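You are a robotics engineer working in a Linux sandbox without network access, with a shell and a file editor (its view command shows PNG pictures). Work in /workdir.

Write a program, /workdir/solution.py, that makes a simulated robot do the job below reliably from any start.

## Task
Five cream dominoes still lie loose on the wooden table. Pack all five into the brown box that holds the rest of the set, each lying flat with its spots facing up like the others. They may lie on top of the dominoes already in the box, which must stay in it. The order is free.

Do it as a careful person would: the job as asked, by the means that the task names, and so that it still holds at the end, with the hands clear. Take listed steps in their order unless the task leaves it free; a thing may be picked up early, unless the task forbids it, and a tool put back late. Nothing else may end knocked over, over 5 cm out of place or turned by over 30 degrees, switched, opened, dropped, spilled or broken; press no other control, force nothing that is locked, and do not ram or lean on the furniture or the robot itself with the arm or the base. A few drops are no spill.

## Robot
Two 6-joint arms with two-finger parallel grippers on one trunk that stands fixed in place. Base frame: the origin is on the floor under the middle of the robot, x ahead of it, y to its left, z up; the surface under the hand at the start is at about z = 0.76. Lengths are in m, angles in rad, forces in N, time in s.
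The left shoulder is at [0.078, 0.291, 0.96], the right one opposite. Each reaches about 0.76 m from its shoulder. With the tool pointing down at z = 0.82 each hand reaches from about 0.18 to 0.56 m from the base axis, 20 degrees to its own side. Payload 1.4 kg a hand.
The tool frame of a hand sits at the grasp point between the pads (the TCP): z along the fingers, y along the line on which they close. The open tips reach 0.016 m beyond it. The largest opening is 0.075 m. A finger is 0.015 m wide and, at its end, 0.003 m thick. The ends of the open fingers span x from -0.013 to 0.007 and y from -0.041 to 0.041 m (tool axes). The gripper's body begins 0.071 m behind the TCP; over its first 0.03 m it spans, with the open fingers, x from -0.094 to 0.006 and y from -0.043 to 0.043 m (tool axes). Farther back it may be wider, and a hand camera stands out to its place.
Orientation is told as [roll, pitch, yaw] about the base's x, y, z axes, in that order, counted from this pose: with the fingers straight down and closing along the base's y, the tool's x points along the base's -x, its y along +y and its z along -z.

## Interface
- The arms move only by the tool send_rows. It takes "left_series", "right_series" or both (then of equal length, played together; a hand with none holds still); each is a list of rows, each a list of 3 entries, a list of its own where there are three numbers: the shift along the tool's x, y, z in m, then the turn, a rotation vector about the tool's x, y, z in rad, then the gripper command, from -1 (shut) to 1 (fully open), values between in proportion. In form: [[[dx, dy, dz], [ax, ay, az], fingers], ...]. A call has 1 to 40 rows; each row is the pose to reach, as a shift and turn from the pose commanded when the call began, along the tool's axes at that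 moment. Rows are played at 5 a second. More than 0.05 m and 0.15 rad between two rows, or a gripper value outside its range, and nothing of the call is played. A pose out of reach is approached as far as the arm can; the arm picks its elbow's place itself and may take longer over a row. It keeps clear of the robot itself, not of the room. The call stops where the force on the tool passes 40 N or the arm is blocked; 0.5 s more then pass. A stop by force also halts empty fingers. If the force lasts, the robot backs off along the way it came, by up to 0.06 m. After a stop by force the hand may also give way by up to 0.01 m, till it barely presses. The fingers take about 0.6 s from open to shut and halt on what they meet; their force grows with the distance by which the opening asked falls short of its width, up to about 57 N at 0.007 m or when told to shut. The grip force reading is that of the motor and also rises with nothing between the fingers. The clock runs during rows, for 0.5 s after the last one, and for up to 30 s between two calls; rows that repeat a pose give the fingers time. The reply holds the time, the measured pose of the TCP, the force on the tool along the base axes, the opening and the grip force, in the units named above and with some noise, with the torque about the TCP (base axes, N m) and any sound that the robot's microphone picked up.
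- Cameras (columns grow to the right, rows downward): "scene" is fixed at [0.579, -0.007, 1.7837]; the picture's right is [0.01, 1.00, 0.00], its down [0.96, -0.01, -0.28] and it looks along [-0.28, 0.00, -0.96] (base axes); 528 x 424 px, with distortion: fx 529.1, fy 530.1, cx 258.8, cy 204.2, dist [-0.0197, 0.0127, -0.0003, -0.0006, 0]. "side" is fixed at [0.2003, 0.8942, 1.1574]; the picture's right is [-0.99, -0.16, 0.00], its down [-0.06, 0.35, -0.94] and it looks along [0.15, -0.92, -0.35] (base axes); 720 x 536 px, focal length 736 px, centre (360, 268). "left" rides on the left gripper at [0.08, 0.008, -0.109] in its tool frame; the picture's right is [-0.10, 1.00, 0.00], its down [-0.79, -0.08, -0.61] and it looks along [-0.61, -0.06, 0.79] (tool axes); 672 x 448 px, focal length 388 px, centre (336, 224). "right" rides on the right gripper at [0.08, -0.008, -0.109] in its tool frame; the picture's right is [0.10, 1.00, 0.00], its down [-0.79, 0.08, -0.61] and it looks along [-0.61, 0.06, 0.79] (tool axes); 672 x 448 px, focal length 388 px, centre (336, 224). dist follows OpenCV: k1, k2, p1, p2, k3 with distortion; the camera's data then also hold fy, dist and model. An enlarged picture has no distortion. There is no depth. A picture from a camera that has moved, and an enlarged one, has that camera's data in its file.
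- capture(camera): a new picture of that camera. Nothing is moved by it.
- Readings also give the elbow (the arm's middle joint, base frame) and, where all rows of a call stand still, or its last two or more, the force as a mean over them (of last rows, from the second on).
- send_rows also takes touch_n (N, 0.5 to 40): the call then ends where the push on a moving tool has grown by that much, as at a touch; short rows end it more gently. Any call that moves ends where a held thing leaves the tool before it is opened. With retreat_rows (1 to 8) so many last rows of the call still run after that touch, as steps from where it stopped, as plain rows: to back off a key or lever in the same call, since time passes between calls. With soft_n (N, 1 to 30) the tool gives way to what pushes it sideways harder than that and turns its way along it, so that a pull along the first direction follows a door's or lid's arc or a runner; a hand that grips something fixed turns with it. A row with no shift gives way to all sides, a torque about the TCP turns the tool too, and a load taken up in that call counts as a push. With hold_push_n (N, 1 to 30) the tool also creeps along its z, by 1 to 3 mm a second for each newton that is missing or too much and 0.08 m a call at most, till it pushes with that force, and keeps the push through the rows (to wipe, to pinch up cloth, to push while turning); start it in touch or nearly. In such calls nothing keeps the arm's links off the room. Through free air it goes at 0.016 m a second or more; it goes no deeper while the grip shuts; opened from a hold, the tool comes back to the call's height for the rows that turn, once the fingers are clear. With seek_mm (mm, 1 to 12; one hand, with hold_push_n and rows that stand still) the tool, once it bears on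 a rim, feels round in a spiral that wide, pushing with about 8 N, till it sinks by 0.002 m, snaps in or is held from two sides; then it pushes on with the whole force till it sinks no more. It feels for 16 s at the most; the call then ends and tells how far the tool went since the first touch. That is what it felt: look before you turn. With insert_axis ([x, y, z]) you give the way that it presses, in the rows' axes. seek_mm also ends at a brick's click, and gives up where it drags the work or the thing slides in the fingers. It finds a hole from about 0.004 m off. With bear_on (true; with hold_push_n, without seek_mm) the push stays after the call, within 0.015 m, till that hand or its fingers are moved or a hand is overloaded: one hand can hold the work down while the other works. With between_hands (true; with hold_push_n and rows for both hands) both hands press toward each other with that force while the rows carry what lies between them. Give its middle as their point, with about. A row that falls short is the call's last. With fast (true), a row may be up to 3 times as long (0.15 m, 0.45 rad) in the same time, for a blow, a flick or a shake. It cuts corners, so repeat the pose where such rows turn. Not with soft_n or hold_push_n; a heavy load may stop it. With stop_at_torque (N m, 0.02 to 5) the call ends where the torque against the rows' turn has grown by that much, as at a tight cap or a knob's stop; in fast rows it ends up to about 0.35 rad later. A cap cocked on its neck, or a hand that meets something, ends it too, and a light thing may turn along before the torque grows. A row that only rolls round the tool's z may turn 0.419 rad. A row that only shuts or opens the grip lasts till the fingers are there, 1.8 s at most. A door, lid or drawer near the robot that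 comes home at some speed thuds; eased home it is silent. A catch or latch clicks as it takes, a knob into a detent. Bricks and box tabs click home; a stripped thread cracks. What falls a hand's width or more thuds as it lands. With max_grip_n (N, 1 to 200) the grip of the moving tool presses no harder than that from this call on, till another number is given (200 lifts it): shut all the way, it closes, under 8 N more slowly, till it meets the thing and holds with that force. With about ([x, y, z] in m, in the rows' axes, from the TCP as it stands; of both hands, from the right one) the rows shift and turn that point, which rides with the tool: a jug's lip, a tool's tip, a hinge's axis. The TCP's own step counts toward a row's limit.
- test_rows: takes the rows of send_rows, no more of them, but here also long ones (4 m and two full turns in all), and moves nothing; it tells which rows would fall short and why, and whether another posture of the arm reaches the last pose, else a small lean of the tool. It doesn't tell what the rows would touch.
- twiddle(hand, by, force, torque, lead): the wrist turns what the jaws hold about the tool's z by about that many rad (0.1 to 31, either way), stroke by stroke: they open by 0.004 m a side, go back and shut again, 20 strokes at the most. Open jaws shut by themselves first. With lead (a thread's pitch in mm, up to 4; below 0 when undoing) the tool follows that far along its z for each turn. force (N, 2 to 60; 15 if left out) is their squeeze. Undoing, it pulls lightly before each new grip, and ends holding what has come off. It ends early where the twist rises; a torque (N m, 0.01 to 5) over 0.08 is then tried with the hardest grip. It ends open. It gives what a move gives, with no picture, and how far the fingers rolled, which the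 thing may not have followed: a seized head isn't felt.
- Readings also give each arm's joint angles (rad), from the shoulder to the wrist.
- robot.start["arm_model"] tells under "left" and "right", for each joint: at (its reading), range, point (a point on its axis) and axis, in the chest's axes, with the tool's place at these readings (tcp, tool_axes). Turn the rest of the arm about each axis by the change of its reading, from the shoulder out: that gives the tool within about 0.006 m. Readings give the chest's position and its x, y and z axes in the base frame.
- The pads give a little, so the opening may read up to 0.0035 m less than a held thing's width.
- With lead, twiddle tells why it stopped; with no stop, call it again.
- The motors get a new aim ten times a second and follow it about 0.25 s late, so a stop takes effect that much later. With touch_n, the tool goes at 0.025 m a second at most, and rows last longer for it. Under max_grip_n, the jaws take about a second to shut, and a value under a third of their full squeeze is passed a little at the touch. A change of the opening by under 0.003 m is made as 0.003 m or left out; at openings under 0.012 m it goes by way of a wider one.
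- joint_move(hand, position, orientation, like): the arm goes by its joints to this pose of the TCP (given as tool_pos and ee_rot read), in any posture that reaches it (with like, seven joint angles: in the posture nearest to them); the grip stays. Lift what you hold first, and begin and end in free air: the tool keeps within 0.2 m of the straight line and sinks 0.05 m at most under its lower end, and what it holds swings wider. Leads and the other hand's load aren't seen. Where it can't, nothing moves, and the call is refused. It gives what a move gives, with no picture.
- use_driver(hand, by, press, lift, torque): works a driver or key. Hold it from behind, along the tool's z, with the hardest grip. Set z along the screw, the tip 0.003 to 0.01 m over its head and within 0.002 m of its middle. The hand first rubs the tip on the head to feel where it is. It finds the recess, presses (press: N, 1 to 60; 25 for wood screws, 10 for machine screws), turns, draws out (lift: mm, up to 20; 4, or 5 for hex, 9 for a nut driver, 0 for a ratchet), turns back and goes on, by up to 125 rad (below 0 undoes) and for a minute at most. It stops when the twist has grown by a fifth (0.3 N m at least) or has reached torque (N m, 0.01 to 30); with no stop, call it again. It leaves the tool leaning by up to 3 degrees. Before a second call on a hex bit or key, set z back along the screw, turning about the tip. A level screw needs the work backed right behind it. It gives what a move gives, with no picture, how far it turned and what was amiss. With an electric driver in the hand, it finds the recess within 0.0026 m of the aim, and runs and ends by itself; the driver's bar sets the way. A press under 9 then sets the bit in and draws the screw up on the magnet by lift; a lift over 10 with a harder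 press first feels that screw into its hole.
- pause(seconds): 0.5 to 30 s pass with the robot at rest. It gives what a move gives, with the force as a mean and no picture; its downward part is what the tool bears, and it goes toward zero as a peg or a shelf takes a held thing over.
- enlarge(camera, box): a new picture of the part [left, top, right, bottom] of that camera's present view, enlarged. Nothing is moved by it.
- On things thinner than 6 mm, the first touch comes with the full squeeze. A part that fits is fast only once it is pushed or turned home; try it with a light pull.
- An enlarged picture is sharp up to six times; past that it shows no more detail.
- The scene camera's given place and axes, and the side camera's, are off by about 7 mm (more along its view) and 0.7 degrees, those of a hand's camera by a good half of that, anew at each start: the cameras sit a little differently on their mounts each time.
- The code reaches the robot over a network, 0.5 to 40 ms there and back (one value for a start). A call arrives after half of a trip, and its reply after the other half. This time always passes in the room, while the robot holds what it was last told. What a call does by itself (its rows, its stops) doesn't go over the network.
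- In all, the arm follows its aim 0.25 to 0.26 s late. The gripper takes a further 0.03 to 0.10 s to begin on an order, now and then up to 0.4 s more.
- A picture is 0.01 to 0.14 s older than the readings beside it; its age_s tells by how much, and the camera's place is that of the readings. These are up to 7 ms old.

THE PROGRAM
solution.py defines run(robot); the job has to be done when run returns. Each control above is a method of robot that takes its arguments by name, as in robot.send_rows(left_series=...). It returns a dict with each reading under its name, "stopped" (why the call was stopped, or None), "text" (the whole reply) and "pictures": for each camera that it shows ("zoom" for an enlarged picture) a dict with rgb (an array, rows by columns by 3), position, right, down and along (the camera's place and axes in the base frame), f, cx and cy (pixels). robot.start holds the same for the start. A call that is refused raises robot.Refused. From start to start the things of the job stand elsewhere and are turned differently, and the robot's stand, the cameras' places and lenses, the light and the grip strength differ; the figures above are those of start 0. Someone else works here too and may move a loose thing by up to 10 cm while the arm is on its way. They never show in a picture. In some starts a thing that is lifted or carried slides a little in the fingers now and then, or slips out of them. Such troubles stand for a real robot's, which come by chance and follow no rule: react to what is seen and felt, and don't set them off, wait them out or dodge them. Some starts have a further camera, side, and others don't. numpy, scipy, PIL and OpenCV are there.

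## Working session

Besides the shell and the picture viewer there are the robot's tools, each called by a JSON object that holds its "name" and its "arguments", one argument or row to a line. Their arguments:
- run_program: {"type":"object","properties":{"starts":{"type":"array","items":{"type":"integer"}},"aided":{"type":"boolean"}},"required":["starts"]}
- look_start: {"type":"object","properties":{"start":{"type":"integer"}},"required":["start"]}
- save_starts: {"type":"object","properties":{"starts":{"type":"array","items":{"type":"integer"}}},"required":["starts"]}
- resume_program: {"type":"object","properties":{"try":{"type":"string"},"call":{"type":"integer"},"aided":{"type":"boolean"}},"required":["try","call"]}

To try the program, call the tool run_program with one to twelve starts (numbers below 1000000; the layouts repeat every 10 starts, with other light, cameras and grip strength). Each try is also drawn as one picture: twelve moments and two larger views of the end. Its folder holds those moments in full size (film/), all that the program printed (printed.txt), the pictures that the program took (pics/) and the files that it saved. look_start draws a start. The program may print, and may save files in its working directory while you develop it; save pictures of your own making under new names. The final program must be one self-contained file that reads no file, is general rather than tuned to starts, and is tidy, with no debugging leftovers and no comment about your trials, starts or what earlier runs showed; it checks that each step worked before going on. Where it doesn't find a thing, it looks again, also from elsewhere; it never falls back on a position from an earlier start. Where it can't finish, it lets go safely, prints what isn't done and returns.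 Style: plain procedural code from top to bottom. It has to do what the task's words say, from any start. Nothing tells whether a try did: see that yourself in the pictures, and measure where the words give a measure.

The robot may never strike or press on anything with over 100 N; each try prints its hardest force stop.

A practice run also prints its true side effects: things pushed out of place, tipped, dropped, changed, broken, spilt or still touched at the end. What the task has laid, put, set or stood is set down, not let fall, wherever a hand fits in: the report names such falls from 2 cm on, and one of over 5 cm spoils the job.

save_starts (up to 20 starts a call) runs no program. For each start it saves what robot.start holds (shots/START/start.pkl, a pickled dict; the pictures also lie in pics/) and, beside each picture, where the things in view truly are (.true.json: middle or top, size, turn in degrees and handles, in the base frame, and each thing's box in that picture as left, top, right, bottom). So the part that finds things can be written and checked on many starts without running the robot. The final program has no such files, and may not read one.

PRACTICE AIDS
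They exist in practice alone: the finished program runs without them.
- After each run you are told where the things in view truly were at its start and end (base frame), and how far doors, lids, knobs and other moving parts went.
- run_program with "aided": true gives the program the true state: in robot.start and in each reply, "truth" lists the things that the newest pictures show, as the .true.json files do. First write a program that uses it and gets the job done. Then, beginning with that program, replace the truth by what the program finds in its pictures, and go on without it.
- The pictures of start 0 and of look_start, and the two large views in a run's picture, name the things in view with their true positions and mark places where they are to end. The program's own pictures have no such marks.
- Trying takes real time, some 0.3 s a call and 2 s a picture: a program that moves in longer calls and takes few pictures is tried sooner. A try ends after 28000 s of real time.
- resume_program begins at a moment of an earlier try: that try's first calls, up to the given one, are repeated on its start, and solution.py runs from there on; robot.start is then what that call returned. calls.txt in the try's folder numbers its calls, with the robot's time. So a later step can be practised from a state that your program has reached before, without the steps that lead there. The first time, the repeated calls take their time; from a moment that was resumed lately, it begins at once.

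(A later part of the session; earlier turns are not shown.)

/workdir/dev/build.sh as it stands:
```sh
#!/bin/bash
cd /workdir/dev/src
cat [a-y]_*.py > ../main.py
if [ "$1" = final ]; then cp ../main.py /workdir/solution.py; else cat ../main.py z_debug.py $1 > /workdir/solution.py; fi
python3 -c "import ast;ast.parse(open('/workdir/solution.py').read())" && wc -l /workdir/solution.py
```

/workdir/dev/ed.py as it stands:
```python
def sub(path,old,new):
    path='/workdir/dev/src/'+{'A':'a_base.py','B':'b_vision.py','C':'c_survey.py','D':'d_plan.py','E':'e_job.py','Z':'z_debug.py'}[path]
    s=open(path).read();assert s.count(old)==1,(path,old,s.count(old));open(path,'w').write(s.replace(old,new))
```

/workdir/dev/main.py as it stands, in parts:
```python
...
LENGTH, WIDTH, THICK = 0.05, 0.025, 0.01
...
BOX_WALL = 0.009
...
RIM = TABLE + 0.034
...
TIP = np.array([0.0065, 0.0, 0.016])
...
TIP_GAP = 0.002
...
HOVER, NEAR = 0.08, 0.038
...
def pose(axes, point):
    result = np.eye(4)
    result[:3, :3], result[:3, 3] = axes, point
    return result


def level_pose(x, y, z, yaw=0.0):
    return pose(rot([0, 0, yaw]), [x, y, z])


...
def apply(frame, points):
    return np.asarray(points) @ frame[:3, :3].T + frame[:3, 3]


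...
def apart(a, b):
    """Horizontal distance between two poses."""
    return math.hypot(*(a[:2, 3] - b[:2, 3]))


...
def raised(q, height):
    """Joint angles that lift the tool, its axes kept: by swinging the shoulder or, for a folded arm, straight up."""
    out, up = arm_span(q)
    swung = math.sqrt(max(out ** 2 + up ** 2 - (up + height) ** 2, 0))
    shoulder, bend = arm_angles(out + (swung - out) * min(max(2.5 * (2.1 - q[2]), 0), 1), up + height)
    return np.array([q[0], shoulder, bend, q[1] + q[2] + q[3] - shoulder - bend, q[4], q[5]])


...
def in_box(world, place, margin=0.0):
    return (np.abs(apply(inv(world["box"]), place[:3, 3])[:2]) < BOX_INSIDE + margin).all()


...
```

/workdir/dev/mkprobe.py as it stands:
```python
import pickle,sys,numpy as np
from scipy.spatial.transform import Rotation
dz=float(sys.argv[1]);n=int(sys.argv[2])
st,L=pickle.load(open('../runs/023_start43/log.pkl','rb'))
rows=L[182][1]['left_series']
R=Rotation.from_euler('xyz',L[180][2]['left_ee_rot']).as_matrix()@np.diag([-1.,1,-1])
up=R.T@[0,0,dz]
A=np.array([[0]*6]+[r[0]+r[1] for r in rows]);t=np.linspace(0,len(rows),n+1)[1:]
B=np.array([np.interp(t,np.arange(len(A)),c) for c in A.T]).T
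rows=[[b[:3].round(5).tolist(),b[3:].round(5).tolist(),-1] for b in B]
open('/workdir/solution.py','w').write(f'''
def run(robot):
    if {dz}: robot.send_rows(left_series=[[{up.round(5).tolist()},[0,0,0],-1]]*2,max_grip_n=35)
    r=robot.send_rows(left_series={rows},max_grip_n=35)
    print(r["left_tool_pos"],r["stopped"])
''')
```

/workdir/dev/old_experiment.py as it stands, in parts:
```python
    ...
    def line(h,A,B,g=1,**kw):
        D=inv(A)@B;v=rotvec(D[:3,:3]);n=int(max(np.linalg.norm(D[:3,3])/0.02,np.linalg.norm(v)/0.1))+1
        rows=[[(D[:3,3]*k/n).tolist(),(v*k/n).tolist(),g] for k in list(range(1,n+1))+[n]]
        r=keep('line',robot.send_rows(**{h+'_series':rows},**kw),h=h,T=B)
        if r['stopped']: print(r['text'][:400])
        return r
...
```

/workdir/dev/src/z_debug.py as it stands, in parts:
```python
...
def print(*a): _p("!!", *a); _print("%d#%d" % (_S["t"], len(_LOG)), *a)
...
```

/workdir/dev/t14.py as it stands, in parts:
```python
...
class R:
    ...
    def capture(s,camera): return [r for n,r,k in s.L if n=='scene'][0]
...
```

```bash
cd /workdir/runs && cat > ../dev/t31.py <<'E'
import glob,re
for f in sorted(glob.glob('/workdir/runs/0*/trace.txt')):
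    plan=None;seq=[]
    def flush():
        if plan and seq and (abs(plan[1])>=15 or max(s[1] for s in seq)-min(s[1] for s in seq)>1.5 or max(s[3] for s in seq)-min(s[3] for s in seq)>1.2 or not all(s[0] for s in seq)):
            print(f.split('/')[3],plan,' | '.join('%s p%.0f x%.1f z%.1f'%('T' if s[0] else 'F',*s[1:]) for s in seq))
    for l in open(f):
        m=re.search(r'plan_packing (\w+) (\(.*?\)|None) .* pitch (-?\d+) grasp \((.*?)\)',l)
        if m:
            flush();seq=[];plan=(m[1][0]+m[2],int(m[3]),m[4].rsplit(' ',1)[0])
        m=re.search(r'look_at_held (\w+) \[\s*(\S+)\s+(\S+)\s+(\S+)\s*\] pitch (\S+)',l)
        if m: seq.append((m[1]=='True',float(m[5]),float(m[2]),float(m[4])))
    flush()
E
python3 ../dev/t31.py
```

```text
008_start2 ('l(6, 3)', 20, '-0 -4 9.3 y-90') T p-20 x0.6 z8.1 | T p-20 x0.9 z7.8 | T p-20 x0.9 z7.8
008_start2 ('r(9, 6)', 25, '-0 -6 9.2 y-90') T p-25 x-0.7 z10.9 | T p-25 x-0.6 z10.9 | T p-25 x-0.6 z10.9
008_start5 ('l(8, 3)', 0, '1 0 8.0 y180') T p-0 x2.8 z7.4 | T p3 x3.0 z8.9 | T p3 x3.0 z9.0 | T p4 x2.9 z9.1
008_start5 ('l(6, 3)', 25, '-6 0 9.2 y180') T p-25 x-2.0 z11.2 | T p-25 x-1.6 z10.7 | T p-25 x-1.7 z10.8
008_start8 ('r(6, 3)', 20, '4 -0 9.3 y-0') T p-21 x-1.0 z8.1 | T p-20 x-1.5 z8.5 | T p-20 x-1.4 z8.5
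008_start8 ('l(8, 3)', 25, '0 6 9.2 y90') T p-25 x-1.7 z11.2 | T p-25 x-1.2 z10.4 | T p-25 x-1.2 z10.4
008_start8 ('r(9, 9)', 20, '-9 0 9.3 y-0') T p-20 x11.6 z6.1 | T p-20 x11.6 z6.1 | T p-20 x11.6 z6.1
009_start1 ('r(9, 9)', 0, '-1 0 8.0 y-0') T p-0 x2.6 z8.0 | T p3 x2.8 z9.4 | T p3 x2.7 z9.4 | T p3 x2.7 z9.4
009_start1 ('l(8, 1)', 0, '-8 0 8.0 y180') T p-0 x-7.6 z6.7 | T p-6 x-8.1 z11.7 | T p-6 x-8.0 z11.5
009_start1 ('r(6, 3)', 40, '-0 -10 8.4 y-90') T p-40 x-3.1 z11.8 | T p-40 x-3.0 z11.7 | T p-40 x-3.0 z11.7
009_start12 ('l(6, 3)', 20, '0 4 9.3 y90') T p-20 x-0.8 z10.3 | T p-20 x-0.6 z10.1 | T p-20 x-0.6 z10.0
009_start12 ('r(9, 6)', 25, '0 6 9.2 y90') T p-25 x-0.1 z12.5 | T p-25 x-0.1 z12.5 | T p-25 x-0.1 z12.5
009_start3 ('r(9, 9)', 0, '-1 0 8.0 y-0') T p-0 x0.2 z6.8 | T p4 x0.4 z9.9 | T p4 x0.4 z9.8
009_start4 ('l(8, 1)', 0, '1 0 8.0 y180') T p-0 x4.9 z8.7 | T p2 x5.0 z9.2 | T p2 x5.1 z9.1
009_start7 ('l(6, 3)', 25, '6 -0 9.2 y-0') T p-25 x-1.1 z10.6 | T p-25 x-0.9 z10.4 | T p-25 x-0.9 z10.4
009_start9 ('l(8, 1)', 0, '14 0 8.0 y180') T p-0 x15.6 z8.7 | T p4 x15.7 z10.5 | T p4 x15.6 z10.7
010_start1 ('l(6, 3)', 35, '-19 0 8.8 y180') F p-35 x-10.9 z18.5 | T p-34 x-11.8 z17.2 | T p-34 x-11.8 z17.2
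010_start4 ('r(6, 3)', 35, '-9 0 8.8 y180') F p-35 x-1.3 z12.4 | T p-34 x-1.2 z13.4 | T p-34 x-1.2 z13.4
010_start6 ('r(6, 3)', 30, '7 -0 9.1 y-0') F p-30 x-0.2 z11.1 | T p-30 x-0.6 z10.8 | T p-30 x-0.6 z10.8
011_start13 ('r(6, 3)', 40, '20 -0 8.4 y-0') F p-40 x-9.9 z18.7 | T p-40 x-9.5 z19.1 | T p-40 x-9.5 z19.1
011_start3 ('r(6, 3)', 40, '10 -0 8.4 y-0') F p-40 x-1.7 z14.0 | T p-40 x-6.4 z15.4 | T p-40 x-6.4 z15.3
014_start13 ('l(6, 3)', 35, '-9 0 8.8 y180') F p-35 x-1.7 z12.2 | T p-34 x-6.2 z13.3 | T p-34 x-6.2 z13.3
014_start14 ('r(6, 3)', 40, '-10 0 8.4 y180') F p-40 x-3.4 z13.2 | T p-39 x-2.6 z12.3 | T p-39 x-2.6 z12.3
014_start3 ('l(6, 3)', 45, '11 -3 7.9 y-17') F p-45 x-2.0 z13.9 | T p-45 x-8.1 z16.6 | T p-45 x-7.8 z16.2
015_start20 ('l(6, 3)', 15, '-3 0 9.1 y180') T p-15 x0.5 z8.4 | T p-15 x0.8 z8.0 | T p-15 x0.7 z8.1
015_start21 ('r(9, 6)', 0, '-1 0 8.0 y-0') T p-0 x2.4 z7.9 | T p3 x2.7 z9.2 | T p3 x2.8 z9.1
015_start22 ('l(6, 3)', 25, '0 6 9.2 y90') T p-25 x-1.4 z10.2 | F p-25 x-1.4 z10.2 | T p-26 x-0.6 z9.2
015_start22 ('r(9, 6)', 25, '0 6 9.2 y90') T p-25 x-2.1 z13.6 | T p-25 x-2.0 z13.5 | T p-25 x-2.0 z13.5
015_start23 ('l(6, 3)', 45, '-11 3 7.9 y163') F p-45 x-3.8 z14.3 | F p-45 x-3.8 z14.3 | T p-45 x-7.5 z16.3
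015_start24 ('r(9, 6)', 15, '3 -0 9.1 y-0') T p-15 x-1.6 z8.7 | T p-15 x-1.4 z8.5 | T p-15 x-1.4 z8.5
015_start24 ('r(6, 3)', 40, '-10 0 8.4 y180') F p-40 x-2.7 z12.5 | T p-40 x-3.4 z11.5 | T p-40 x-3.5 z11.6
015_start25 ('l(6, 3)', 25, '6 -0 9.2 y-0') T p-25 x-0.7 z10.6 | T p-25 x-0.4 z10.2 | T p-25 x-0.4 z10.3
015_start26 ('l(8, 3)', 0, '-1 0 8.0 y-0') T p-0 x1.9 z6.0 | F p-0 x1.9 z6.0 | F p-0 x1.9 z6.0
015_start26 ('r(9, 6)', 0, '-1 0 8.0 y-0') T p0 x3.7 z8.0 | T p2 x3.9 z8.6 | T p2 x4.0 z8.5
015_start26 ('r(6, 3)', 25, '6 -0 9.2 y-0') F p-25 x-2.3 z11.3 | T p-25 x-2.1 z9.1 | T p-25 x-2.1 z9.1 | T p-25 x-2.0 z9.1
015_start26 ('l(8, 1)', 15, '0 3 9.1 y90') T p-15 x-1.2 z8.7 | T p-15 x-1.1 z8.6 | T p-15 x-1.2 z8.6
015_start27 ('l(6, 3)', 25, '-6 0 9.2 y180') T p-25 x0.5 z10.8 | T p-25 x0.4 z10.9 | T p-25 x0.4 z10.8
015_start28 ('l(8, 3)', 15, '-3 0 9.1 y180') T p-15 x0.5 z8.9 | T p-15 x0.7 z8.7 | T p-15 x0.7 z8.7
015_start28 ('r(6, 3)', 35, '-9 0 8.8 y180') F p-35 x-1.2 z12.4 | T p-36 x2.0 z9.5 | T p-36 x2.3 z9.0
015_start28 ('l(9, 9)', 35, '8 -3 8.8 y-17') T p-35 x-8.3 z15.3 | F p-35 x-8.3 z15.3 | F p-35 x-8.3 z15.3
015_start29 ('r(9, 9)', 0, '1 0 8.0 y180') T p0 x2.2 z7.8 | T p2 x2.4 z8.6 | T p2 x2.5 z8.5 | T p2 x2.4 z8.5
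018_start21 ('l(8, 3)', 0, '1 0 8.0 y180') T p0 x2.8 z7.1 | T p5 x2.9 z9.2 | T p5 x2.9 z9.2
018_start21 ('r(6, 3)', 35, '-8 -3 8.8 y-163') F p-35 x-1.1 z11.9 | T p-36 x-6.3 z12.8 | T p-36 x-6.2 z12.6
018_start29 ('r(9, 6)', 0, '-1 0 8.0 y-0') T p-0 x2.8 z8.4 | T p3 x3.0 z9.4 | T p3 x3.1 z9.3
019_start31 ('r(6, 3)', 40, '-10 -3 8.4 y-163') F p-40 x-3.0 z12.9 | T p-39 x-6.1 z15.6 | T p-39 x-6.2 z15.7
019_start32 ('l(6, 3)', 25, '0 6 9.2 y90') T p-25 x-1.8 z11.0 | F p-25 x-1.8 z11.0 | T p-26 x-0.7 z9.5 | T p-26 x-0.8 z9.6
019_start32 ('r(9, 6)', 25, '0 6 9.2 y90') T p-25 x-1.9 z9.3 | T p-25 x-1.7 z9.1 | T p-26 x-1.7 z9.1
019_start33 ('l(6, 3)', 45, '-11 3 7.9 y163') F p-45 x-2.3 z14.4 | F p-45 x-2.3 z14.4 | F p-45 x-2.3 z14.4
019_start34 ('r(9, 6)', 15, '-3 0 9.1 y180') T p-16 x3.0 z9.0 | T p-16 x3.1 z8.9 | T p-16 x3.1 z8.9
019_start34 ('r(6, 3)', 35, '-9 0 8.8 y180') F p-35 x-3.2 z12.5 | T p-35 x-3.7 z11.7 | T p-35 x-3.7 z11.6
019_start35 ('l(6, 3)', 25, '6 -0 9.2 y-0') T p-25 x-0.7 z9.9 | T p-25 x-0.5 z9.6 | T p-25 x-0.4 z9.5 | T p-25 x-0.6 z9.7
019_start36 ('l(8, 3)', 25, '6 -0 9.2 y-0') F p-25 x-1.4 z11.0 | T p-25 x-0.2 z9.8 | T p-25 x-0.2 z9.8
019_start36 ('r(6, 3)', 25, '6 -0 9.2 y-0') F p-25 x-0.2 z10.1 | T p-25 x-0.8 z8.3 | T p-25 x-0.5 z7.9
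019_start37 ('l(6, 3)', 25, '-6 0 9.2 y180') T p-26 x0.9 z10.5 | T p-26 x1.0 z10.3 | T p-26 x1.0 z10.4
019_start38 ('l(8, 1)', 0, '1 0 8.0 y180') T p0 x2.4 z7.4 | T p3 x2.6 z8.9 | T p3 x2.6 z8.9
019_start38 ('r(6, 3)', 25, '-6 0 9.2 y180') F p-25 x-0.5 z10.2 | T p-25 x-1.3 z9.2 | T p-25 x-1.2 z9.0
019_start38 ('l(8, 3)', 20, '-4 0 9.3 y180') T p-20 x-0.1 z9.7 | T p-20 x0.2 z9.4 | T p-20 x0.3 z9.3
019_start38 ('l(9, 9)', 35, '-0 -9 8.8 y-90') F p-35 x-4.3 z13.9 | T p-34 x-3.7 z12.9 | T p-35 x-3.6 z12.9 | T p-35 x-3.6 z12.9
019_start39 ('r(9, 9)', 0, '-1 0 8.0 y-0') T p3 x1.4 z8.6 | T p5 x1.5 z9.6 | T p5 x1.5 z9.6
019_start39 ('r(6, 3)', 0, '-1 0 8.0 y-0') T p-0 x1.5 z7.0 | T p2 x1.7 z8.4 | T p2 x1.7 z8.4
020_start3 ('r(9, 6)', 0, '-1 0 8.0 y-0') T p0 x0.2 z6.8 | T p4 x0.4 z10.1 | T p4 x0.5 z10.0
020_start3 ('l(8, 3)', 5, '0 0 8.5 y180') T p-5 x1.2 z8.8 | T p-5 x1.2 z8.8 | T p-3 x1.4 z9.7
020_start3 ('l(6, 3)', 45, '11 -3 7.9 y-17') F p-45 x-2.5 z14.5
020_start35 ('l(6, 3)', 25, '6 -0 9.2 y-0') T p-25 x0.2 z10.8 | T p-25 x0.3 z10.7 | T p-25 x0.3 z10.7
020_start6 ('l(8, 1)', 15, '0 3 9.1 y90') T p-15 x-2.1 z7.6 | T p-15 x-2.1 z7.6 | T p-15 x-2.1 z7.5
020_start6 ('r(6, 3)', 30, '7 -0 9.1 y-0') F p-30 x-1.1 z11.5 | T p-30 x-1.9 z12.8 | T p-30 x-1.9 z12.7
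020_start8 ('r(6, 3)', 20, '-4 0 9.3 y180') T p-20 x-0.8 z9.1 | T p-20 x-1.2 z9.5 | T p-20 x-1.2 z9.5
020_start8 ('l(9, 9)', 35, '-4 1 8.8 y-17') T p-36 x7.0 z8.3 | F p-36 x7.0 z8.3 | F p-36 x7.0 z8.3
020_start8 ('l(8, 1)', 40, '0 10 8.4 y90') F p-40 x-2.5 z13.1 | T p-40 x-3.6 z12.0 | T p-40 x-3.5 z11.9
021_start1 ('l(8, 3)', 0, '-1 0 8.0 y-0') T p-0 x2.5 z6.5 | T p2 x2.6 z7.9 | T p2 x2.6 z7.9
021_start1 ('r(9, 9)', 0, '-1 0 8.0 y-0') T p0 x2.9 z7.8 | T p4 x3.2 z9.3 | T p4 x3.2 z9.3
021_start1 ('r(6, 3)', 35, '-8 -3 8.8 y-163') F p-35 x-2.6 z12.0 | T p-34 x-4.7 z12.6 | T p-34 x-4.6 z12.4
022_start2 ('l(6, 3)', 25, '0 6 9.2 y90') T p-24 x-4.9 z11.4 | T p-25 x-4.1 z10.3 | T p-25 x-4.0 z10.3
022_start2 ('r(9, 6)', 25, '0 6 9.2 y90') T p-25 x-2.3 z11.1 | T p-25 x-2.2 z11.1 | T p-25 x-2.3 z11.2
022_start8 ('r(6, 3)', 20, '-4 0 9.3 y180') F p-20 x0.8 z8.8 | T p-20 x0.6 z7.7 | T p-20 x0.7 z7.7
022_start8 ('l(8, 3)', 25, '-6 0 9.2 y180') T p-25 x-0.3 z11.5 | F p-25 x-0.3 z11.5 | T p-25 x-0.0 z11.2 | T p-25 x-0.0 z11.2
022_start8 ('r(9, 9)', 25, '-7 0 9.2 y-0') T p-25 x10.6 z4.7 | T p-24 x10.4 z5.1 | T p-24 x10.4 z5.0 | T p-24 x10.4 z5.0
023_start40 ('l(6, 3)', 15, '-3 0 9.1 y180') T p-15 x-0.5 z10.9 | T p-15 x-0.3 z10.5 | T p-15 x-0.3 z10.6 | T p-15 x-0.3 z10.6 | T p-15 x-0.3 z10.6
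023_start41 ('l(8, 3)', 0, '1 0 8.0 y180') T p-0 x4.0 z7.4 | T p2 x4.1 z8.0 | T p2 x4.1 z8.0
023_start41 ('r(6, 3)', 35, '-8 -3 8.8 y-163') F p-35 x-2.0 z11.9 | T p-34 x-7.6 z13.4 | T p-34 x-7.7 z13.5
023_start42 ('l(8, 3)', 0, '-1 0 8.0 y-0') F p0 x1.0 z7.1 | T p0 x1.4 z7.2 | T p-0 x1.5 z7.1
023_start42 ('l(6, 3)', 20, '-0 -4 9.3 y-90') T p-20 x-0.2 z10.2 | T p-20 x0.0 z10.0 | T p-20 x0.0 z10.0
023_start42 ('r(9, 6)', 25, '-0 -6 9.2 y-90') T p-25 x-2.9 z10.1 | T p-25 x-2.8 z10.1 | T p-25 x-2.7 z10.0
023_start43 ('l(6, 3)', 45, '21 -6 7.9 y-17') F p-45 x-10.0 z21.3 | F p-45 x-10.0 z21.3 | F p-45 x-10.0 z21.3 | F p-45 x-10.0 z21.3 | F p-45 x-10.0 z21.3
023_start44 ('r(6, 3)', 35, '-9 0 8.8 y180') F p-35 x-3.4 z12.4 | T p-34 x-6.0 z13.0 | T p-34 x-5.8 z12.7
023_start45 ('l(8, 1)', 0, '1 0 8.0 y180') T p-0 x2.9 z8.4 | T p4 x3.0 z10.7 | T p4 x3.0 z10.7
023_start45 ('l(6, 3)', 25, '6 -0 9.2 y-0') T p-25 x-0.9 z9.7 | T p-25 x-0.6 z9.3 | T p-25 x-0.6 z9.3
023_start46 ('l(8, 3)', 0, '1 0 8.0 y180') T p-0 x1.9 z7.7 | T p7 x2.6 z11.4 | T p8 x2.4 z11.7
023_start46 ('r(9, 9)', 0, '1 0 8.0 y180') T p-0 x1.6 z7.8 | T p4 x1.7 z10.3 | T p4 x1.6 z10.3
023_start46 ('r(6, 3)', 25, '6 -0 9.2 y-0') F p-25 x-0.7 z10.9 | T p-25 x0.3 z11.2 | T p-25 x0.4 z11.0
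023_start47 ('l(8, 1)', 0, '1 0 8.0 y180') T p0 x1.7 z8.2 | T p5 x1.8 z10.8 | T p5 x1.8 z10.8
023_start47 ('l(6, 3)', 30, '-7 0 9.1 y180') T p-30 x-1.0 z11.0 | T p-30 x-0.9 z10.9 | T p-30 x-0.9 z10.8
023_start48 ('l(8, 3)', 15, '-3 0 9.1 y180') T p-15 x0.8 z8.8 | T p-15 x1.0 z8.6 | T p-15 x1.0 z8.6 | T p-15 x1.0 z8.6
023_start48 ('r(6, 3)', 30, '-7 0 9.1 y180') F p-30 x-1.1 z11.9 | T p-29 x-4.3 z12.8 | T p-30 x-3.7 z11.8
023_start48 ('l(9, 9)', 35, '-8 3 8.8 y163') T p-35 x-5.9 z15.9 | F p-35 x-5.9 z15.9 | F p-35 x-5.9 z15.9 | F p-35 x-5.9 z15.9
```

```bash
cd /workdir/runs && cat > ../dev/t32.py <<'E'
import glob,re
tot=0
for f in sorted(glob.glob('/workdir/runs/0*/trace.txt')):
    if int(f.split('/')[3][:3])<14: continue
    looks=[];plan=None
    for l in open(f):
        m=re.search(r'plan_packing (\w+) (\(.*?\)|None) .* pitch (-?\d+) grasp \((.*?)\)',l)
        if m: plan=(m[1][0]+m[2],int(m[3]),m[4].rsplit(' ',1)[0])
        m=re.search(r'#(\d+)\] look_at (\(.*?\)|None) (\w+) .*tool-in-dom \[\s*(\S+)\s+(\S+)\s+(\S+)\s*\]',l)
        if m: looks.append('%s:%s@%.0f'%(m[1],m[3][:2],float(m[6])))
        if 'look_at_held' in l and looks:
            tot+=1
            if ':un' in looks[-1]: print(f.split('/')[3],plan,' '.join(looks))
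            looks=[]
print(tot)
E
python3 ../dev/t32.py; cd ../dev;  python3 mkprobe.py 0.048 40 && cat >> ../solution.py <<'E'
    r=robot.capture(camera="left")
    print([t for t in r["truth"] if "six three" in t["name"]])
E
```

```text
018_start21 ('r(6, 3)', 35, '-8 -3 8.8 y-163') 155:th@73 157:th@29 160:un@-8
019_start31 ('r(6, 3)', 40, '-10 -3 8.4 y-163') 159:th@71 161:un@30 163:un@-8
019_start33 ('l(6, 3)', 45, '-11 3 7.9 y163') 151:un@75 154:th@82 156:un@69 158:un@31 163:un@-7
019_start34 ('r(6, 3)', 35, '-9 0 8.8 y180') 174:th@72 176:th@32 183:un@-10 186:un@-8
019_start36 ('l(8, 3)', 25, '6 -0 9.2 y-0') 125:th@72 127:th@30 133:un@-8
019_start36 ('r(6, 3)', 25, '6 -0 9.2 y-0') 155:th@68 157:th@30 164:un@-8
020_start3 ('l(6, 3)', 45, '11 -3 7.9 y-17') 190:un@73 193:th@82 195:un@67 198:un@30 204:un@-7
020_start6 ('r(6, 3)', 30, '7 -0 9.1 y-0') 189:th@70 192:th@29 197:un@-8
020_start8 ('l(8, 1)', 40, '0 10 8.4 y90') 259:th@71 261:th@29 263:un@-8
021_start1 ('r(6, 3)', 35, '-8 -3 8.8 y-163') 165:un@73 168:th@85 170:th@67 172:th@33 177:un@-8
023_start41 ('r(6, 3)', 35, '-8 -3 8.8 y-163') 146:th@71 148:th@30 152:un@-8
023_start43 ('l(6, 3)', 45, '21 -6 7.9 y-17') 169:un@72 172:th@83 174:un@70 176:un@32 178:un@-8
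023_start44 ('r(6, 3)', 35, '-9 0 8.8 y180') 240:un@74 243:th@86 245:un@70 247:un@30 254:un@-9 256:un@-9
023_start46 ('r(6, 3)', 25, '6 -0 9.2 y-0') 151:th@66 153:th@31 158:un@-8
023_start48 ('r(6, 3)', 30, '-7 0 9.1 y180') 150:th@73 153:th@31 155:un@-7
214
```

{"name": "resume_program", "arguments": {
  "try": "023_start43",
  "call": 182,
  "aided": true
}}

```text
start 43: the program ran to its end; ended at 266 s after 3 calls; force stops 0; side effects: domino is still touched; picture: runs/028_start43/film.png
truly, at the start (base frame, m): double nine domino middle [0.383, -0.364, 0.765], turned 163.0 degrees; domino box top [0.404, -0.019, 0.764], turned -51.0 degrees; nine six domino middle [0.476, -0.345, 0.765], turned -17.0 degrees; six three domino middle [0.656, -0.008, 0.765], turned -8.0 degrees; eight three domino middle [0.374, 0.312, 0.765], turned 92.0 degrees; eight one domino middle [0.289, 0.297, 0.765], turned 8.0 degrees; seven six domino middle [0.296, 0.032, 0.779], turned -51.0 degrees; seven blank domino middle [0.323, 0.054, 0.779], turned -51.0 degrees; double five domino middle [0.349, 0.075, 0.779], turned -51.0 degrees; nine two domino middle [0.297, 0.033, 0.769], turned -51.0 degrees; four two domino middle [0.323, 0.054, 0.769], turned -51.0 degrees; double one domino middle [0.349, 0.076, 0.769], turned -51.0 degrees; eight five domino middle [0.33, -0.009, 0.779], turned -51.0 degrees; four three domino middle [0.356, 0.012, 0.779], turned -51.0 degrees; four blank domino middle [0.383, 0.034, 0.779], turned -51.0 degrees; five one domino middle [0.375, 0.097, 0.769], turned -51.0 degrees
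truly, at the end (base frame, m): double nine domino middle [0.461, -0.114, 0.789], turned 129.0 degrees; domino box top [0.404, -0.019, 0.764], turned -51.0 degrees; nine six domino middle [0.416, -0.009, 0.789], turned -51.0 degrees; six three domino middle [0.303, 0.03, 0.85], turned -49.0 degrees; eight three domino middle [0.357, 0.012, 0.789], turned 129.0 degrees; eight one domino middle [0.351, 0.075, 0.789], turned -51.0 degrees; seven six domino middle [0.296, 0.032, 0.779], turned -51.0 degrees; seven blank domino middle [0.323, 0.054, 0.779], turned -51.0 degrees; double five domino middle [0.348, 0.076, 0.779], turned -51.0 degrees; eight five domino middle [0.33, -0.009, 0.779], turned -51.0 degrees; four three domino middle [0.356, 0.012, 0.779], turned -51.0 degrees; double one domino middle [0.349, 0.076, 0.769], turned -51.0 degrees; eight two domino middle [0.356, 0.012, 0.769], turned -51.0 degrees; four blank domino middle [0.383, 0.034, 0.779], turned -51.0 degrees; five four domino middle [0.383, 0.034, 0.769], turned -51.0 degrees; five one domino middle [0.375, 0.097, 0.769], turned -51.0 degrees
[0.2858, 0.0398, 0.8832] None
[{'name': 'six three domino', 'centre': [0.303, 0.03, 0.85], 'size': [0.05, 0.025, 0.01], 'yaw': -49.0, 'tilt': 35, 'foot_top_z': [0.831, 0.868]}]
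```

```bash
cd /workdir/dev && cp -r src src_v3 && cat > e1.py <<'E'
from ed import sub
sub('A','CARRY = RIM + 0.015\n','CARRY = RIM + 0.04\n')
sub('D','for p in (q, raised(q, NEAR))):','for p in (q, raised(q, HOVER))):')
sub('D','points) for height in (0, NEAR)))','points) for height in (0, NEAR, HOVER)))')
sub('D','''    A pitched hand reaches farther, and farther still if it comes askew, so that the closing
    fingers turn the domino into line. "held" is the domino's pose in the tool's frame after that.
''','''    A pitched hand reaches farther, and farther still if it comes askew, so that the closing
    fingers turn the domino into line. "held" is the domino's pose in the tool's frame after that.
    A grip off the middle costs more, since the domino may then swing between the pads.
''')
sub('D','(0, -0.01, 0.013)','(0, -0.006, -0.014, 0.012)')
sub('D','''            if shift and abs(skew) > 0.3:
                continue
            square = level_pose(0, 0, 0, quarter * math.pi / 2) @ pose(axes, [shift - 0.005, 0, TIP_GAP - THICK] - axes @ TIP)
            yield {"cost": 1.5 * lengthwise + 80 * abs(shift) + 2 * pitch + 4 * pitch ** 2 + 6 * abs(skew),
''','''            if abs(shift) > 0.01 and abs(skew) > 0.3:
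                continue
            tip = [shift + 0.006 * pitch - 0.005, 0, TIP_GAP - THICK]
            square = level_pose(0, 0, 0, quarter * math.pi / 2) @ pose(axes, tip - axes @ TIP)
            yield {"cost": 1.5 * lengthwise + (shift / 0.008) ** 2 + 2 * pitch + 4 * pitch ** 2 + 6 * abs(skew),
''')
sub('E','''"""Raise the held domino until it clears the box's rim and all that it may meet on the way."""''',
 '''"""Raise the held domino so high that it clears the box even if it swings down between the pads."""''')
sub('C','''    """Renew the box's pose and the map of the faces in it. Heights come from the hand cameras."""
''','''    """Renew the box's pose and the map of the faces in it. Heights come from the hand cameras.

    A domino that was packed and does not show in its place has to be checked again.
    """
''')
sub('C','''    world["box"] = box
    for face in faces:
        name, where = face["name"], face["pose"]
        if not face["whole"] or not in_box(world, where, BOX_WALL):
            continue
        if name in world["names"]:
            if name not in world["ours"] or apart(world["ours"][name]["pose"], where) > 0.012:
''','''    world["box"] = box
    faces = [face for face in faces if face["whole"] and in_box(world, face["pose"], BOX_WALL)]
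    for name in world["ours"].keys() - {face["name"] for face in faces}:
        world["ours"][name]["checked"] = False
    for face in faces:
        name, where = face["name"], face["pose"]
        if name in world["names"]:
            if name not in world["ours"] or apart(world["ours"][name]["pose"], where) > 0.006:
''')
sub('C','''        named = face["whole"] and face["name"] == mark["name"]
        placed = mark["checked"] and len(face["sites"]) >= 6 and apart(seen, mark["pose"]) < 0.01
        covered = any(other is not mark and apart(other["pose"], mark["pose"]) < 0.02
                      and other["pose"][2, 3] > mark["pose"][2, 3] for other in marks)
''','''        strayed = mark["name"] in world["names"] and apart(seen, mark["pose"]) > 0.02
        named = face["whole"] and face["name"] == mark["name"] and not strayed
        placed = mark["checked"] and len(face["sites"]) >= 6 and apart(seen, mark["pose"]) < 0.01
        covered = any(apart(other["pose"], mark["pose"]) < 0.02 and other["pose"][2, 3] > mark["pose"][2, 3]
                      for other in [*world["cells"].values(), *world["ours"].values()])
''')
E
python3 e1.py && cat > src/z_lever.py <<'E'
_grasps = grasps
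def grasps():
    for g in _grasps():
        tip = apply(g["grasp"], TIP)
        if g["width"] == WIDTH and np.hypot(*tip[:2]) < 0.012: g["cost"] += 8
        if g["width"] != WIDTH: g["cost"] += 8
        yield g
E
./build.sh z_lever.py; cat t27.py | head -50
```

```text
1330 /workdir/solution.py
from t26 import *
rng=np.random.default_rng(int(sys.argv[1]));bad=0;N=int(sys.argv[2]);paths=0;nj=0
def path_room(w,j):
    arm=j['arm'];g=j['domino']['pose']@j['grasp'];pts=hand_points(arm,j['width'])
    a=raised(true_joints(arm,g),CARRY-TABLE);b=raised(true_joints(arm,j['laying']['tool']),CARRY-LAYER)
    way=way_between(arm,a,b,15)
    r1=min(room_to_robot(arm,q,pts) for q in way)
    rest=joints_for(arm,pose(hand_axes(1.2*arm['side'],0,0,0),arm["base"]+[0.08,0.21*arm["side"],0.04]))
    h=true_joints(arm,off_the_robot(arm,hover_pose(arm,g)));pts=hand_points(arm,FULL_OPENING)
    r2=min(room_to_robot(arm,q,pts) for q in way_between(arm,rest,h,15))
    r3=min(room_to_robot(arm,q,hand_points(arm,j['opening'])) for q in way_between(arm,h,raised(true_joints(arm,g),NEAR),6))
    r4=min(room_to_robot(arm,q,pts) for q in way_between(arm,raised(b,0.065),rest,15))
    return np.array([r1,r2,r3,r4])
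for it in range(N):
    while True:
        box=(rng.uniform(.33,.56),rng.uniform(-.1,.1),rng.uniform(-180,180));w=world_for(box)
        c=apply(w['box'],on_plane([[.155,.09],[.155,-.09],[-.155,.09],[-.155,-.09]]))
        if c[:,0].min()>0.18: break
    off=rng.normal(0,0.008,2)
    for a in arms: a['errors']=[(np.eye(4),np.r_[off+rng.normal(0,.005,2),rng.normal(0,.004),rng.normal(0,.04,3)])]
    doms=[]
    while len(doms)<5:
        d=(rng.uniform(.22,.68),rng.uniform(-.5,.5),rng.uniform(-180,180));P=level_pose(d[0],d[1],.77,math.radians(d[2]))
        if gap(w['box'],P)>0.004 and corners(P)[:,0].min()>0.21 and min(apart(P,level_pose(*a['base'])) for a in arms)<0.665 and all(math.hypot(d[0]-o[0],d[1]-o[1])>0.055 for o in doms): doms.append(d)
    jobs=simulate(w,doms)
    for j in jobs:
        r=path_room(w,j);nj+=1
        if r.min()<0.001: paths+=1;print('  path',j['arm']['hand'],j['domino']['pose'][:2,3].round(3),r.round(3),true_joints(j['arm'],j['domino']['pose']@j['grasp']).round(1),true_joints(j['arm'],j['laying']['tool']).round(1))
    if w['loose']:
        bad+=1
        for o in w['loose']: print('box',np.round(box,2),'left',o['pose'][:2,3].round(3),'yaw %.0f'%math.degrees(yaw_of(o['pose'])),'gap %.0f'%(1000*gap(w['box'],o['pose'])),'reach %.3f'%min(apart(o['pose'],level_pose(*a['base'])) for a in arms),'off',(off*1000).round(),flush=True)
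print(bad,N,paths,nj)
```

{"name": "run_program", "arguments": {
  "starts": [43,46,41,45,47]
}}

```text
start 43: the program ran to its end; ended at 314 s after 220 calls; force stops 0; side effects: none; picture: runs/029_start43/film.png
truly, at the start (base frame, m): double nine domino middle [0.383, -0.364, 0.765], turned 163.0 degrees; domino box top [0.404, -0.019, 0.764], turned -51.0 degrees; nine six domino middle [0.476, -0.345, 0.765], turned -17.0 degrees; six three domino middle [0.656, -0.008, 0.765], turned -8.0 degrees; eight three domino middle [0.374, 0.312, 0.765], turned 92.0 degrees; eight one domino middle [0.289, 0.297, 0.765], turned 8.0 degrees; seven six domino middle [0.296, 0.032, 0.779], turned -51.0 degrees; seven blank domino middle [0.323, 0.054, 0.779], turned -51.0 degrees; double five domino middle [0.349, 0.075, 0.779], turned -51.0 degrees; nine two domino middle [0.297, 0.033, 0.769], turned -51.0 degrees; four two domino middle [0.323, 0.054, 0.769], turned -51.0 degrees; double one domino middle [0.349, 0.076, 0.769], turned -51.0 degrees; eight five domino middle [0.33, -0.009, 0.779], turned -51.0 degrees; four three domino middle [0.356, 0.012, 0.779], turned -51.0 degrees; four blank domino middle [0.383, 0.034, 0.779], turned -51.0 degrees; five one domino middle [0.375, 0.097, 0.769], turned -51.0 degrees
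truly, at the end (base frame, m): double nine domino middle [0.459, -0.115, 0.789], turned 129.0 degrees; domino box top [0.404, -0.019, 0.764], turned -51.0 degrees; nine six domino middle [0.452, -0.048, 0.789], turned -51.0 degrees; six three domino middle [0.385, 0.03, 0.789], turned -50.0 degrees; eight three domino middle [0.393, -0.031, 0.789], turned 129.0 degrees; eight one domino middle [0.323, 0.055, 0.789], turned -51.0 degrees
102#68 Setback: the domino has gone
312#220 All five dominoes are packed.

start 46: the program ran to its end; ended at 373 s after 220 calls; force stops 0; side effects: none; picture: runs/029_start46/film.png
truly, at the start (base frame, m): double nine domino middle [0.272, -0.285, 0.765], turned -104.0 degrees; domino box top [0.432, -0.024, 0.764], turned 73.0 degrees; nine six domino middle [0.438, -0.285, 0.765], turned 158.0 degrees; six three domino middle [0.598, -0.09, 0.765], turned 7.0 degrees; eight three domino middle [0.49, 0.248, 0.765], turned 10.0 degrees; eight one domino middle [0.269, 0.323, 0.765], turned 11.0 degrees; double five domino middle [0.385, -0.122, 0.779], turned 73.0 degrees; five one domino middle [0.351, -0.112, 0.769], turned 73.0 degrees; nine one domino middle [0.414, 0.094, 0.769], turned 73.0 degrees; double one domino middle [0.384, -0.122, 0.769], turned 73.0 degrees; seven blank domino middle [0.417, -0.132, 0.779], turned 73.0 degrees; four blank domino middle [0.4, -0.071, 0.779], turned 73.0 degrees; double six domino middle [0.399, 0.043, 0.769], turned 73.0 degrees; three blank domino middle [0.367, -0.06, 0.769], turned 73.0 degrees; four two domino middle [0.417, -0.132, 0.769], turned 73.0 degrees; double three domino middle [0.431, 0.032, 0.779], turned 73.0 degrees
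truly, at the end (base frame, m): double nine domino middle [0.45, -0.139, 0.789], turned -107.0 degrees; domino box top [0.432, -0.024, 0.764], turned 73.0 degrees; nine six domino middle [0.385, -0.121, 0.789], turned -107.0 degrees; six three domino middle [0.498, 0.015, 0.789], turned 73.0 degrees; eight three domino middle [0.417, -0.02, 0.789], turned -107.0 degrees; eight one domino middle [0.481, 0.077, 0.789], turned -107.0 degrees
372#220 All five dominoes are packed.

start 41: the program ran to its end; ended at 336 s after 199 calls; force stops 0; side effects: none; picture: runs/029_start41/film.png
truly, at the start (base frame, m): double nine domino middle [0.286, -0.291, 0.765], turned 75.0 degrees; domino box top [0.348, 0.048, 0.764], turned 41.0 degrees; nine six domino middle [0.413, -0.304, 0.765], turned 108.0 degrees; six three domino middle [0.6, -0.02, 0.765], turned 161.0 degrees; eight three domino middle [0.41, 0.404, 0.765], turned -59.0 degrees; eight one domino middle [0.331, 0.393, 0.765], turned 144.0 degrees; seven six domino middle [0.301, -0.061, 0.779], turned 41.0 degrees; nine two domino middle [0.3, -0.061, 0.769], turned 41.0 degrees; seven blank domino middle [0.278, -0.035, 0.779], turned 41.0 degrees; eight five domino middle [0.341, -0.026, 0.779], turned 41.0 degrees; four two domino middle [0.278, -0.036, 0.769], turned 41.0 degrees; double four domino middle [0.341, -0.026, 0.769], turned 41.0 degrees; four three domino middle [0.318, -0.001, 0.779], turned 41.0 degrees; double five domino middle [0.256, -0.011, 0.779], turned 41.0 degrees; eight two domino middle [0.318, -0.001, 0.769], turned 41.0 degrees; double one domino middle [0.255, -0.01, 0.769], turned 41.0 degrees
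truly, at the end (base frame, m): double nine domino middle [0.296, 0.025, 0.789], turned 41.0 degrees; domino box top [0.348, 0.048, 0.764], turned 41.0 degrees; nine six domino middle [0.277, -0.035, 0.789], turned -139.0 degrees; six three domino middle [0.425, 0.05, 0.789], turned -144.0 degrees; eight three domino middle [0.377, 0.097, 0.789], turned 41.0 degrees; eight one domino middle [0.44, 0.108, 0.789], turned -139.0 degrees
115#64 Setback: the domino has gone
312#190 Setback: the left arm fell short
335#199 All five dominoes are packed.

start 45: the program ran to its end; ended at 342 s after 225 calls; force stops 0; side effects: none; picture: runs/029_start45/film.png
truly, at the start (base frame, m): double nine domino middle [0.28, -0.122, 0.765], turned -124.0 degrees; domino box top [0.41, 0.077, 0.764], turned -89.0 degrees; nine six domino middle [0.555, -0.192, 0.765], turned 91.0 degrees; six three domino middle [0.563, 0.115, 0.765], turned -150.0 degrees; eight three domino middle [0.33, 0.392, 0.765], turned -17.0 degrees; eight one domino middle [0.338, 0.292, 0.765], turned 98.0 degrees; seven six domino middle [0.357, 0.184, 0.779], turned -89.0 degrees; seven blank domino middle [0.392, 0.184, 0.779], turned -89.0 degrees; nine two domino middle [0.358, 0.184, 0.769], turned -89.0 degrees; four two domino middle [0.391, 0.185, 0.769], turned -89.0 degrees; double five domino middle [0.425, 0.185, 0.779], turned -89.0 degrees; double one domino middle [0.426, 0.185, 0.769], turned -89.0 degrees; eight five domino middle [0.358, 0.131, 0.779], turned -89.0 degrees; four three domino middle [0.392, 0.131, 0.779], turned -89.0 degrees; double four domino middle [0.358, 0.13, 0.769], turned -89.0 degrees; five one domino middle [0.46, 0.186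, 0.769], turned -89.0 degrees
truly, at the end (base frame, m): double nine domino middle [0.396, -0.029, 0.789], turned -89.0 degrees; domino box top [0.41, 0.077, 0.764], turned -89.0 degrees; nine six domino middle [0.358, 0.023, 0.789], turned 91.0 degrees; six three domino middle [0.425, 0.13, 0.789], turned 91.0 degrees; eight three domino middle [0.392, 0.187, 0.789], turned -89.0 degrees; eight one domino middle [0.394, 0.076, 0.789], turned 90.0 degrees
342#225 All five dominoes are packed.

start 47: the program ran to its end; ended at 268 s after 181 calls; force stops 0; side effects: none; picture: runs/029_start47/film.png
truly, at the start (base frame, m): double nine domino middle [0.289, -0.164, 0.765], turned -3.0 degrees; domino box top [0.351, 0.069, 0.764], turned -148.0 degrees; nine six domino middle [0.496, -0.177, 0.765], turned 54.0 degrees; six three domino middle [0.593, 0.097, 0.765], turned 131.0 degrees; eight three domino middle [0.367, 0.274, 0.765], turned -2.0 degrees; eight one domino middle [0.384, 0.366, 0.765], turned 155.0 degrees; nine one domino middle [0.286, -0.032, 0.769], turned -148.0 degrees; double six domino middle [0.332, -0.003, 0.769], turned -148.0 degrees; eight blank domino middle [0.269, -0.003, 0.769], turned -148.0 degrees; double three domino middle [0.315, 0.026, 0.779], turned -148.0 degrees; five three domino middle [0.314, 0.026, 0.769], turned -148.0 degrees; nine four domino middle [0.25, 0.026, 0.779], turned -148.0 degrees; nine three domino middle [0.378, 0.026, 0.769], turned -148.0 degrees; eight six domino middle [0.25, 0.026, 0.769], turned -148.0 degrees; six five domino middle [0.296, 0.055, 0.779], turned -148.0 degrees; eight four domino middle [0.36, 0.054, 0.779], turned -148.0 degrees
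truly, at the end (base frame, m): double nine domino middle [0.315, 0.028, 0.789], turned 32.0 degrees; domino box top [0.351, 0.069, 0.764], turned -148.0 degrees; nine six domino middle [0.249, 0.024, 0.789], turned 32.0 degrees; six three domino middle [0.413, 0.17, 0.789], turned -150.0 degrees; eight three domino middle [0.451, 0.111, 0.789], turned 32.0 degrees; eight one domino middle [0.389, 0.111, 0.789], turned -148.0 degrees
267#181 All five dominoes are packed.
```

```bash
cd /workdir/dev && python3 t31.py | grep 029_; sed -n '/(6, 3) c/,$p' ../runs/029_start41/trace.txt | cut -c1-200 | tail -40; grep -c "look_in_box" ../runs/029_start46/trace.txt; grep -n "survey" ../runs/029_start46/trace.txt | cut -c1-60
```

```text
029_start41 ('r(9, 9)', 0, '12 -0 8.0 y-0') T p0 x-13.3 z7.8 | T p0 x-13.2 z7.6 | T p-3 x-13.5 z9.1 | T p-3 x-13.5 z9.2
029_start41 ('l(6, 3)', 35, '-19 0 8.8 y180') F p-35 x-11.8 z17.8 | F p-35 x-11.8 z17.8 | F p-35 x-11.8 z17.8
029_start43 ('l(8, 1)', 0, '12 -0 8.0 y-0') T p0 x-11.7 z7.4 | T p-4 x-12.0 z9.3 | T p-4 x-11.9 z9.2
029_start43 ('r(9, 6)', 0, '12 -0 8.0 y-0') T p0 x-13.4 z8.1 | T p-4 x-13.5 z9.5 | T p-4 x-13.5 z9.5
029_start43 ('l(8, 3)', 0, '-12 0 8.0 y180') T p0 x-12.8 z6.7 | T p-4 x-13.1 z8.2 | T p-4 x-13.0 z8.1
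029_start43 ('l(6, 3)', 50, '-4 1 7.3 y-17') F p-50 x9.2 z1.1 | F p-50 x9.2 z1.1 | F p-50 x9.2 z1.1
029_start45 ('r(9, 9)', 0, '12 -0 8.0 y-0') T p-0 x-12.7 z7.4 | T p-4 x-12.8 z8.9 | T p-4 x-12.8 z8.9
029_start45 ('l(8, 3)', 0, '12 -0 8.0 y-0') F p0 x-11.3 z9.1 | T p-10 x-15.0 z16.5 | T p-10 x-14.9 z16.3 | T p-10 x-14.9 z16.3
029_start45 ('l(6, 3)', 25, '17 -0 9.2 y-0') F p-25 x-11.5 z16.0 | F p-25 x-11.5 z16.0 | T p-26 x-11.3 z22.1 | T p-26 x-11.3 z22.1
029_start46 ('r(6, 3)', 25, '17 -0 9.2 y-0') F p-25 x-14.0 z16.2 | T p-24 x-15.3 z15.5 | T p-24 x-15.2 z15.3
029_start47 ('l(6, 3)', 25, '-17 0 9.2 y180') T p-27 x-12.3 z15.2 | T p-28 x-12.2 z15.2 | T p-28 x-12.2 z15.2
[263.0 #154] plan_packing left (6, 3) c8.5 w0.025 open 0.061 pitch 35 grasp (-19 0 8.8 y180 t145.0) slot (408 61 794.0 y41 t0.0) tip 0.00 gap 0.008 c2.1 cpu 0.3
[273.1 #157] look_at (6, 3) there (585 -4 770.0 y-19 t0.0) tool-in-dom [-84.2   6.5  70.2] err [-14.9  20.3  -3.2] [-0.2 -1.8 -1.5] bend 1.08
[273.1 #157] plan_packing left (6, 3) c8.6 w0.025 open 0.061 pitch 35 grasp (-19 0 8.8 y180 t145.0) slot (408 61 794.0 y41 t0.0) tip 0.00 gap 0.008 c2.1 cpu 0.2
[276.4 #159] look_at (6, 3) there (585 -4 770.0 y-19 t0.0) tool-in-dom [-19.9   1.   30.5] err [-15.6  19.   -2.7] [-0.2 -2.  -1.7] bend 0.58
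[283.2 #165] settle n=5 miss [-0.4  0.2 -2. ]
[283.2 #166] look_at (6, 3) unclear (585 -4 770.0 y-19 t0.0) tool-in-dom [-15.9   0.1 -10. ] err [-15.6  19.   -2.7] [-0.2 -2.  -1.7] bend 0.57
[289.1 #172] settle n=5 miss [-0.3  1.  -1. ]
[289.1 #173] look_at (6, 3) unclear (585 -4 770.0 y-19 t0.0) tool-in-dom [-16.    0.9  -9. ] err [-15.6  19.   -2.7] [-0.2 -2.  -1.7] bend 0.58
[295.9 #176] settle n=1 miss [-1.3  0.2 -0.7]
[295.9 #177] look_at_held False [-11.8   0.   17.8] pitch -35.0 roll 0.0 w0.0239
[300.0 #179] look_at_held False [-11.8   0.   17.8] pitch -35.0 roll 0.0 w0.0239
[300.0 #179] look_in_box True err [-16.7  18.8  -4.8] [ 0.2 -2.3 -1.2] bend 1.26 tipz 832.9 checked 20 ours ['(262 -20 794.0 y-139 t0.0)']
[304.7 #182] settle n=2 miss [ 1.1 -1.2 -0.2]
[304.7 #183] look_at_held False [-11.8   0.   17.8] pitch -35.0 roll 0.0 w0.0239
[304.7 #183] look_in_box True err [-17.8  19.3  -4.4] [ 0.5 -2.3 -1.4] bend 1.24 tipz 791.1 checked 20 ours ['(262 -20 794.0 y-139 t0.0)']
[311.2 #189] settle n=5 miss [2.4 0.3 1.9]
[312.6 #190] !! Setback: the left arm fell short
[320.9 #195] survey box (334 63 784.0 y41 t0.0) faces 20 loose []
[328.2 #197] look_in_box True err [-15.7  16.4   0. ] [-0.5 -2.  -1. ] bend 1.26 tipz 883.1 checked 20 ours ['(410 65 794.0 y36 t0.0)']
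[335.6 #199] !! All five dominoes are packed.
[335.6 #199] end
22
3:[ 21.1 #24] survey box (436 -26 784.0 y73 t0.0) faces 14 l
20:[101.3 #65] survey box (436 -27 784.0 y73 t0.0) faces 20 
36:[155.2 #98] survey box (436 -27 784.0 y73 t0.0) faces 20 
53:[222.4 #135] survey box (437 -25 784.0 y73 t0.0) faces 20
69:[287.7 #173] survey box (437 -25 784.0 y73 t0.0) faces 20
87:[357.2 #216] survey box (437 -25 784.0 y73 t0.0) faces 20
```

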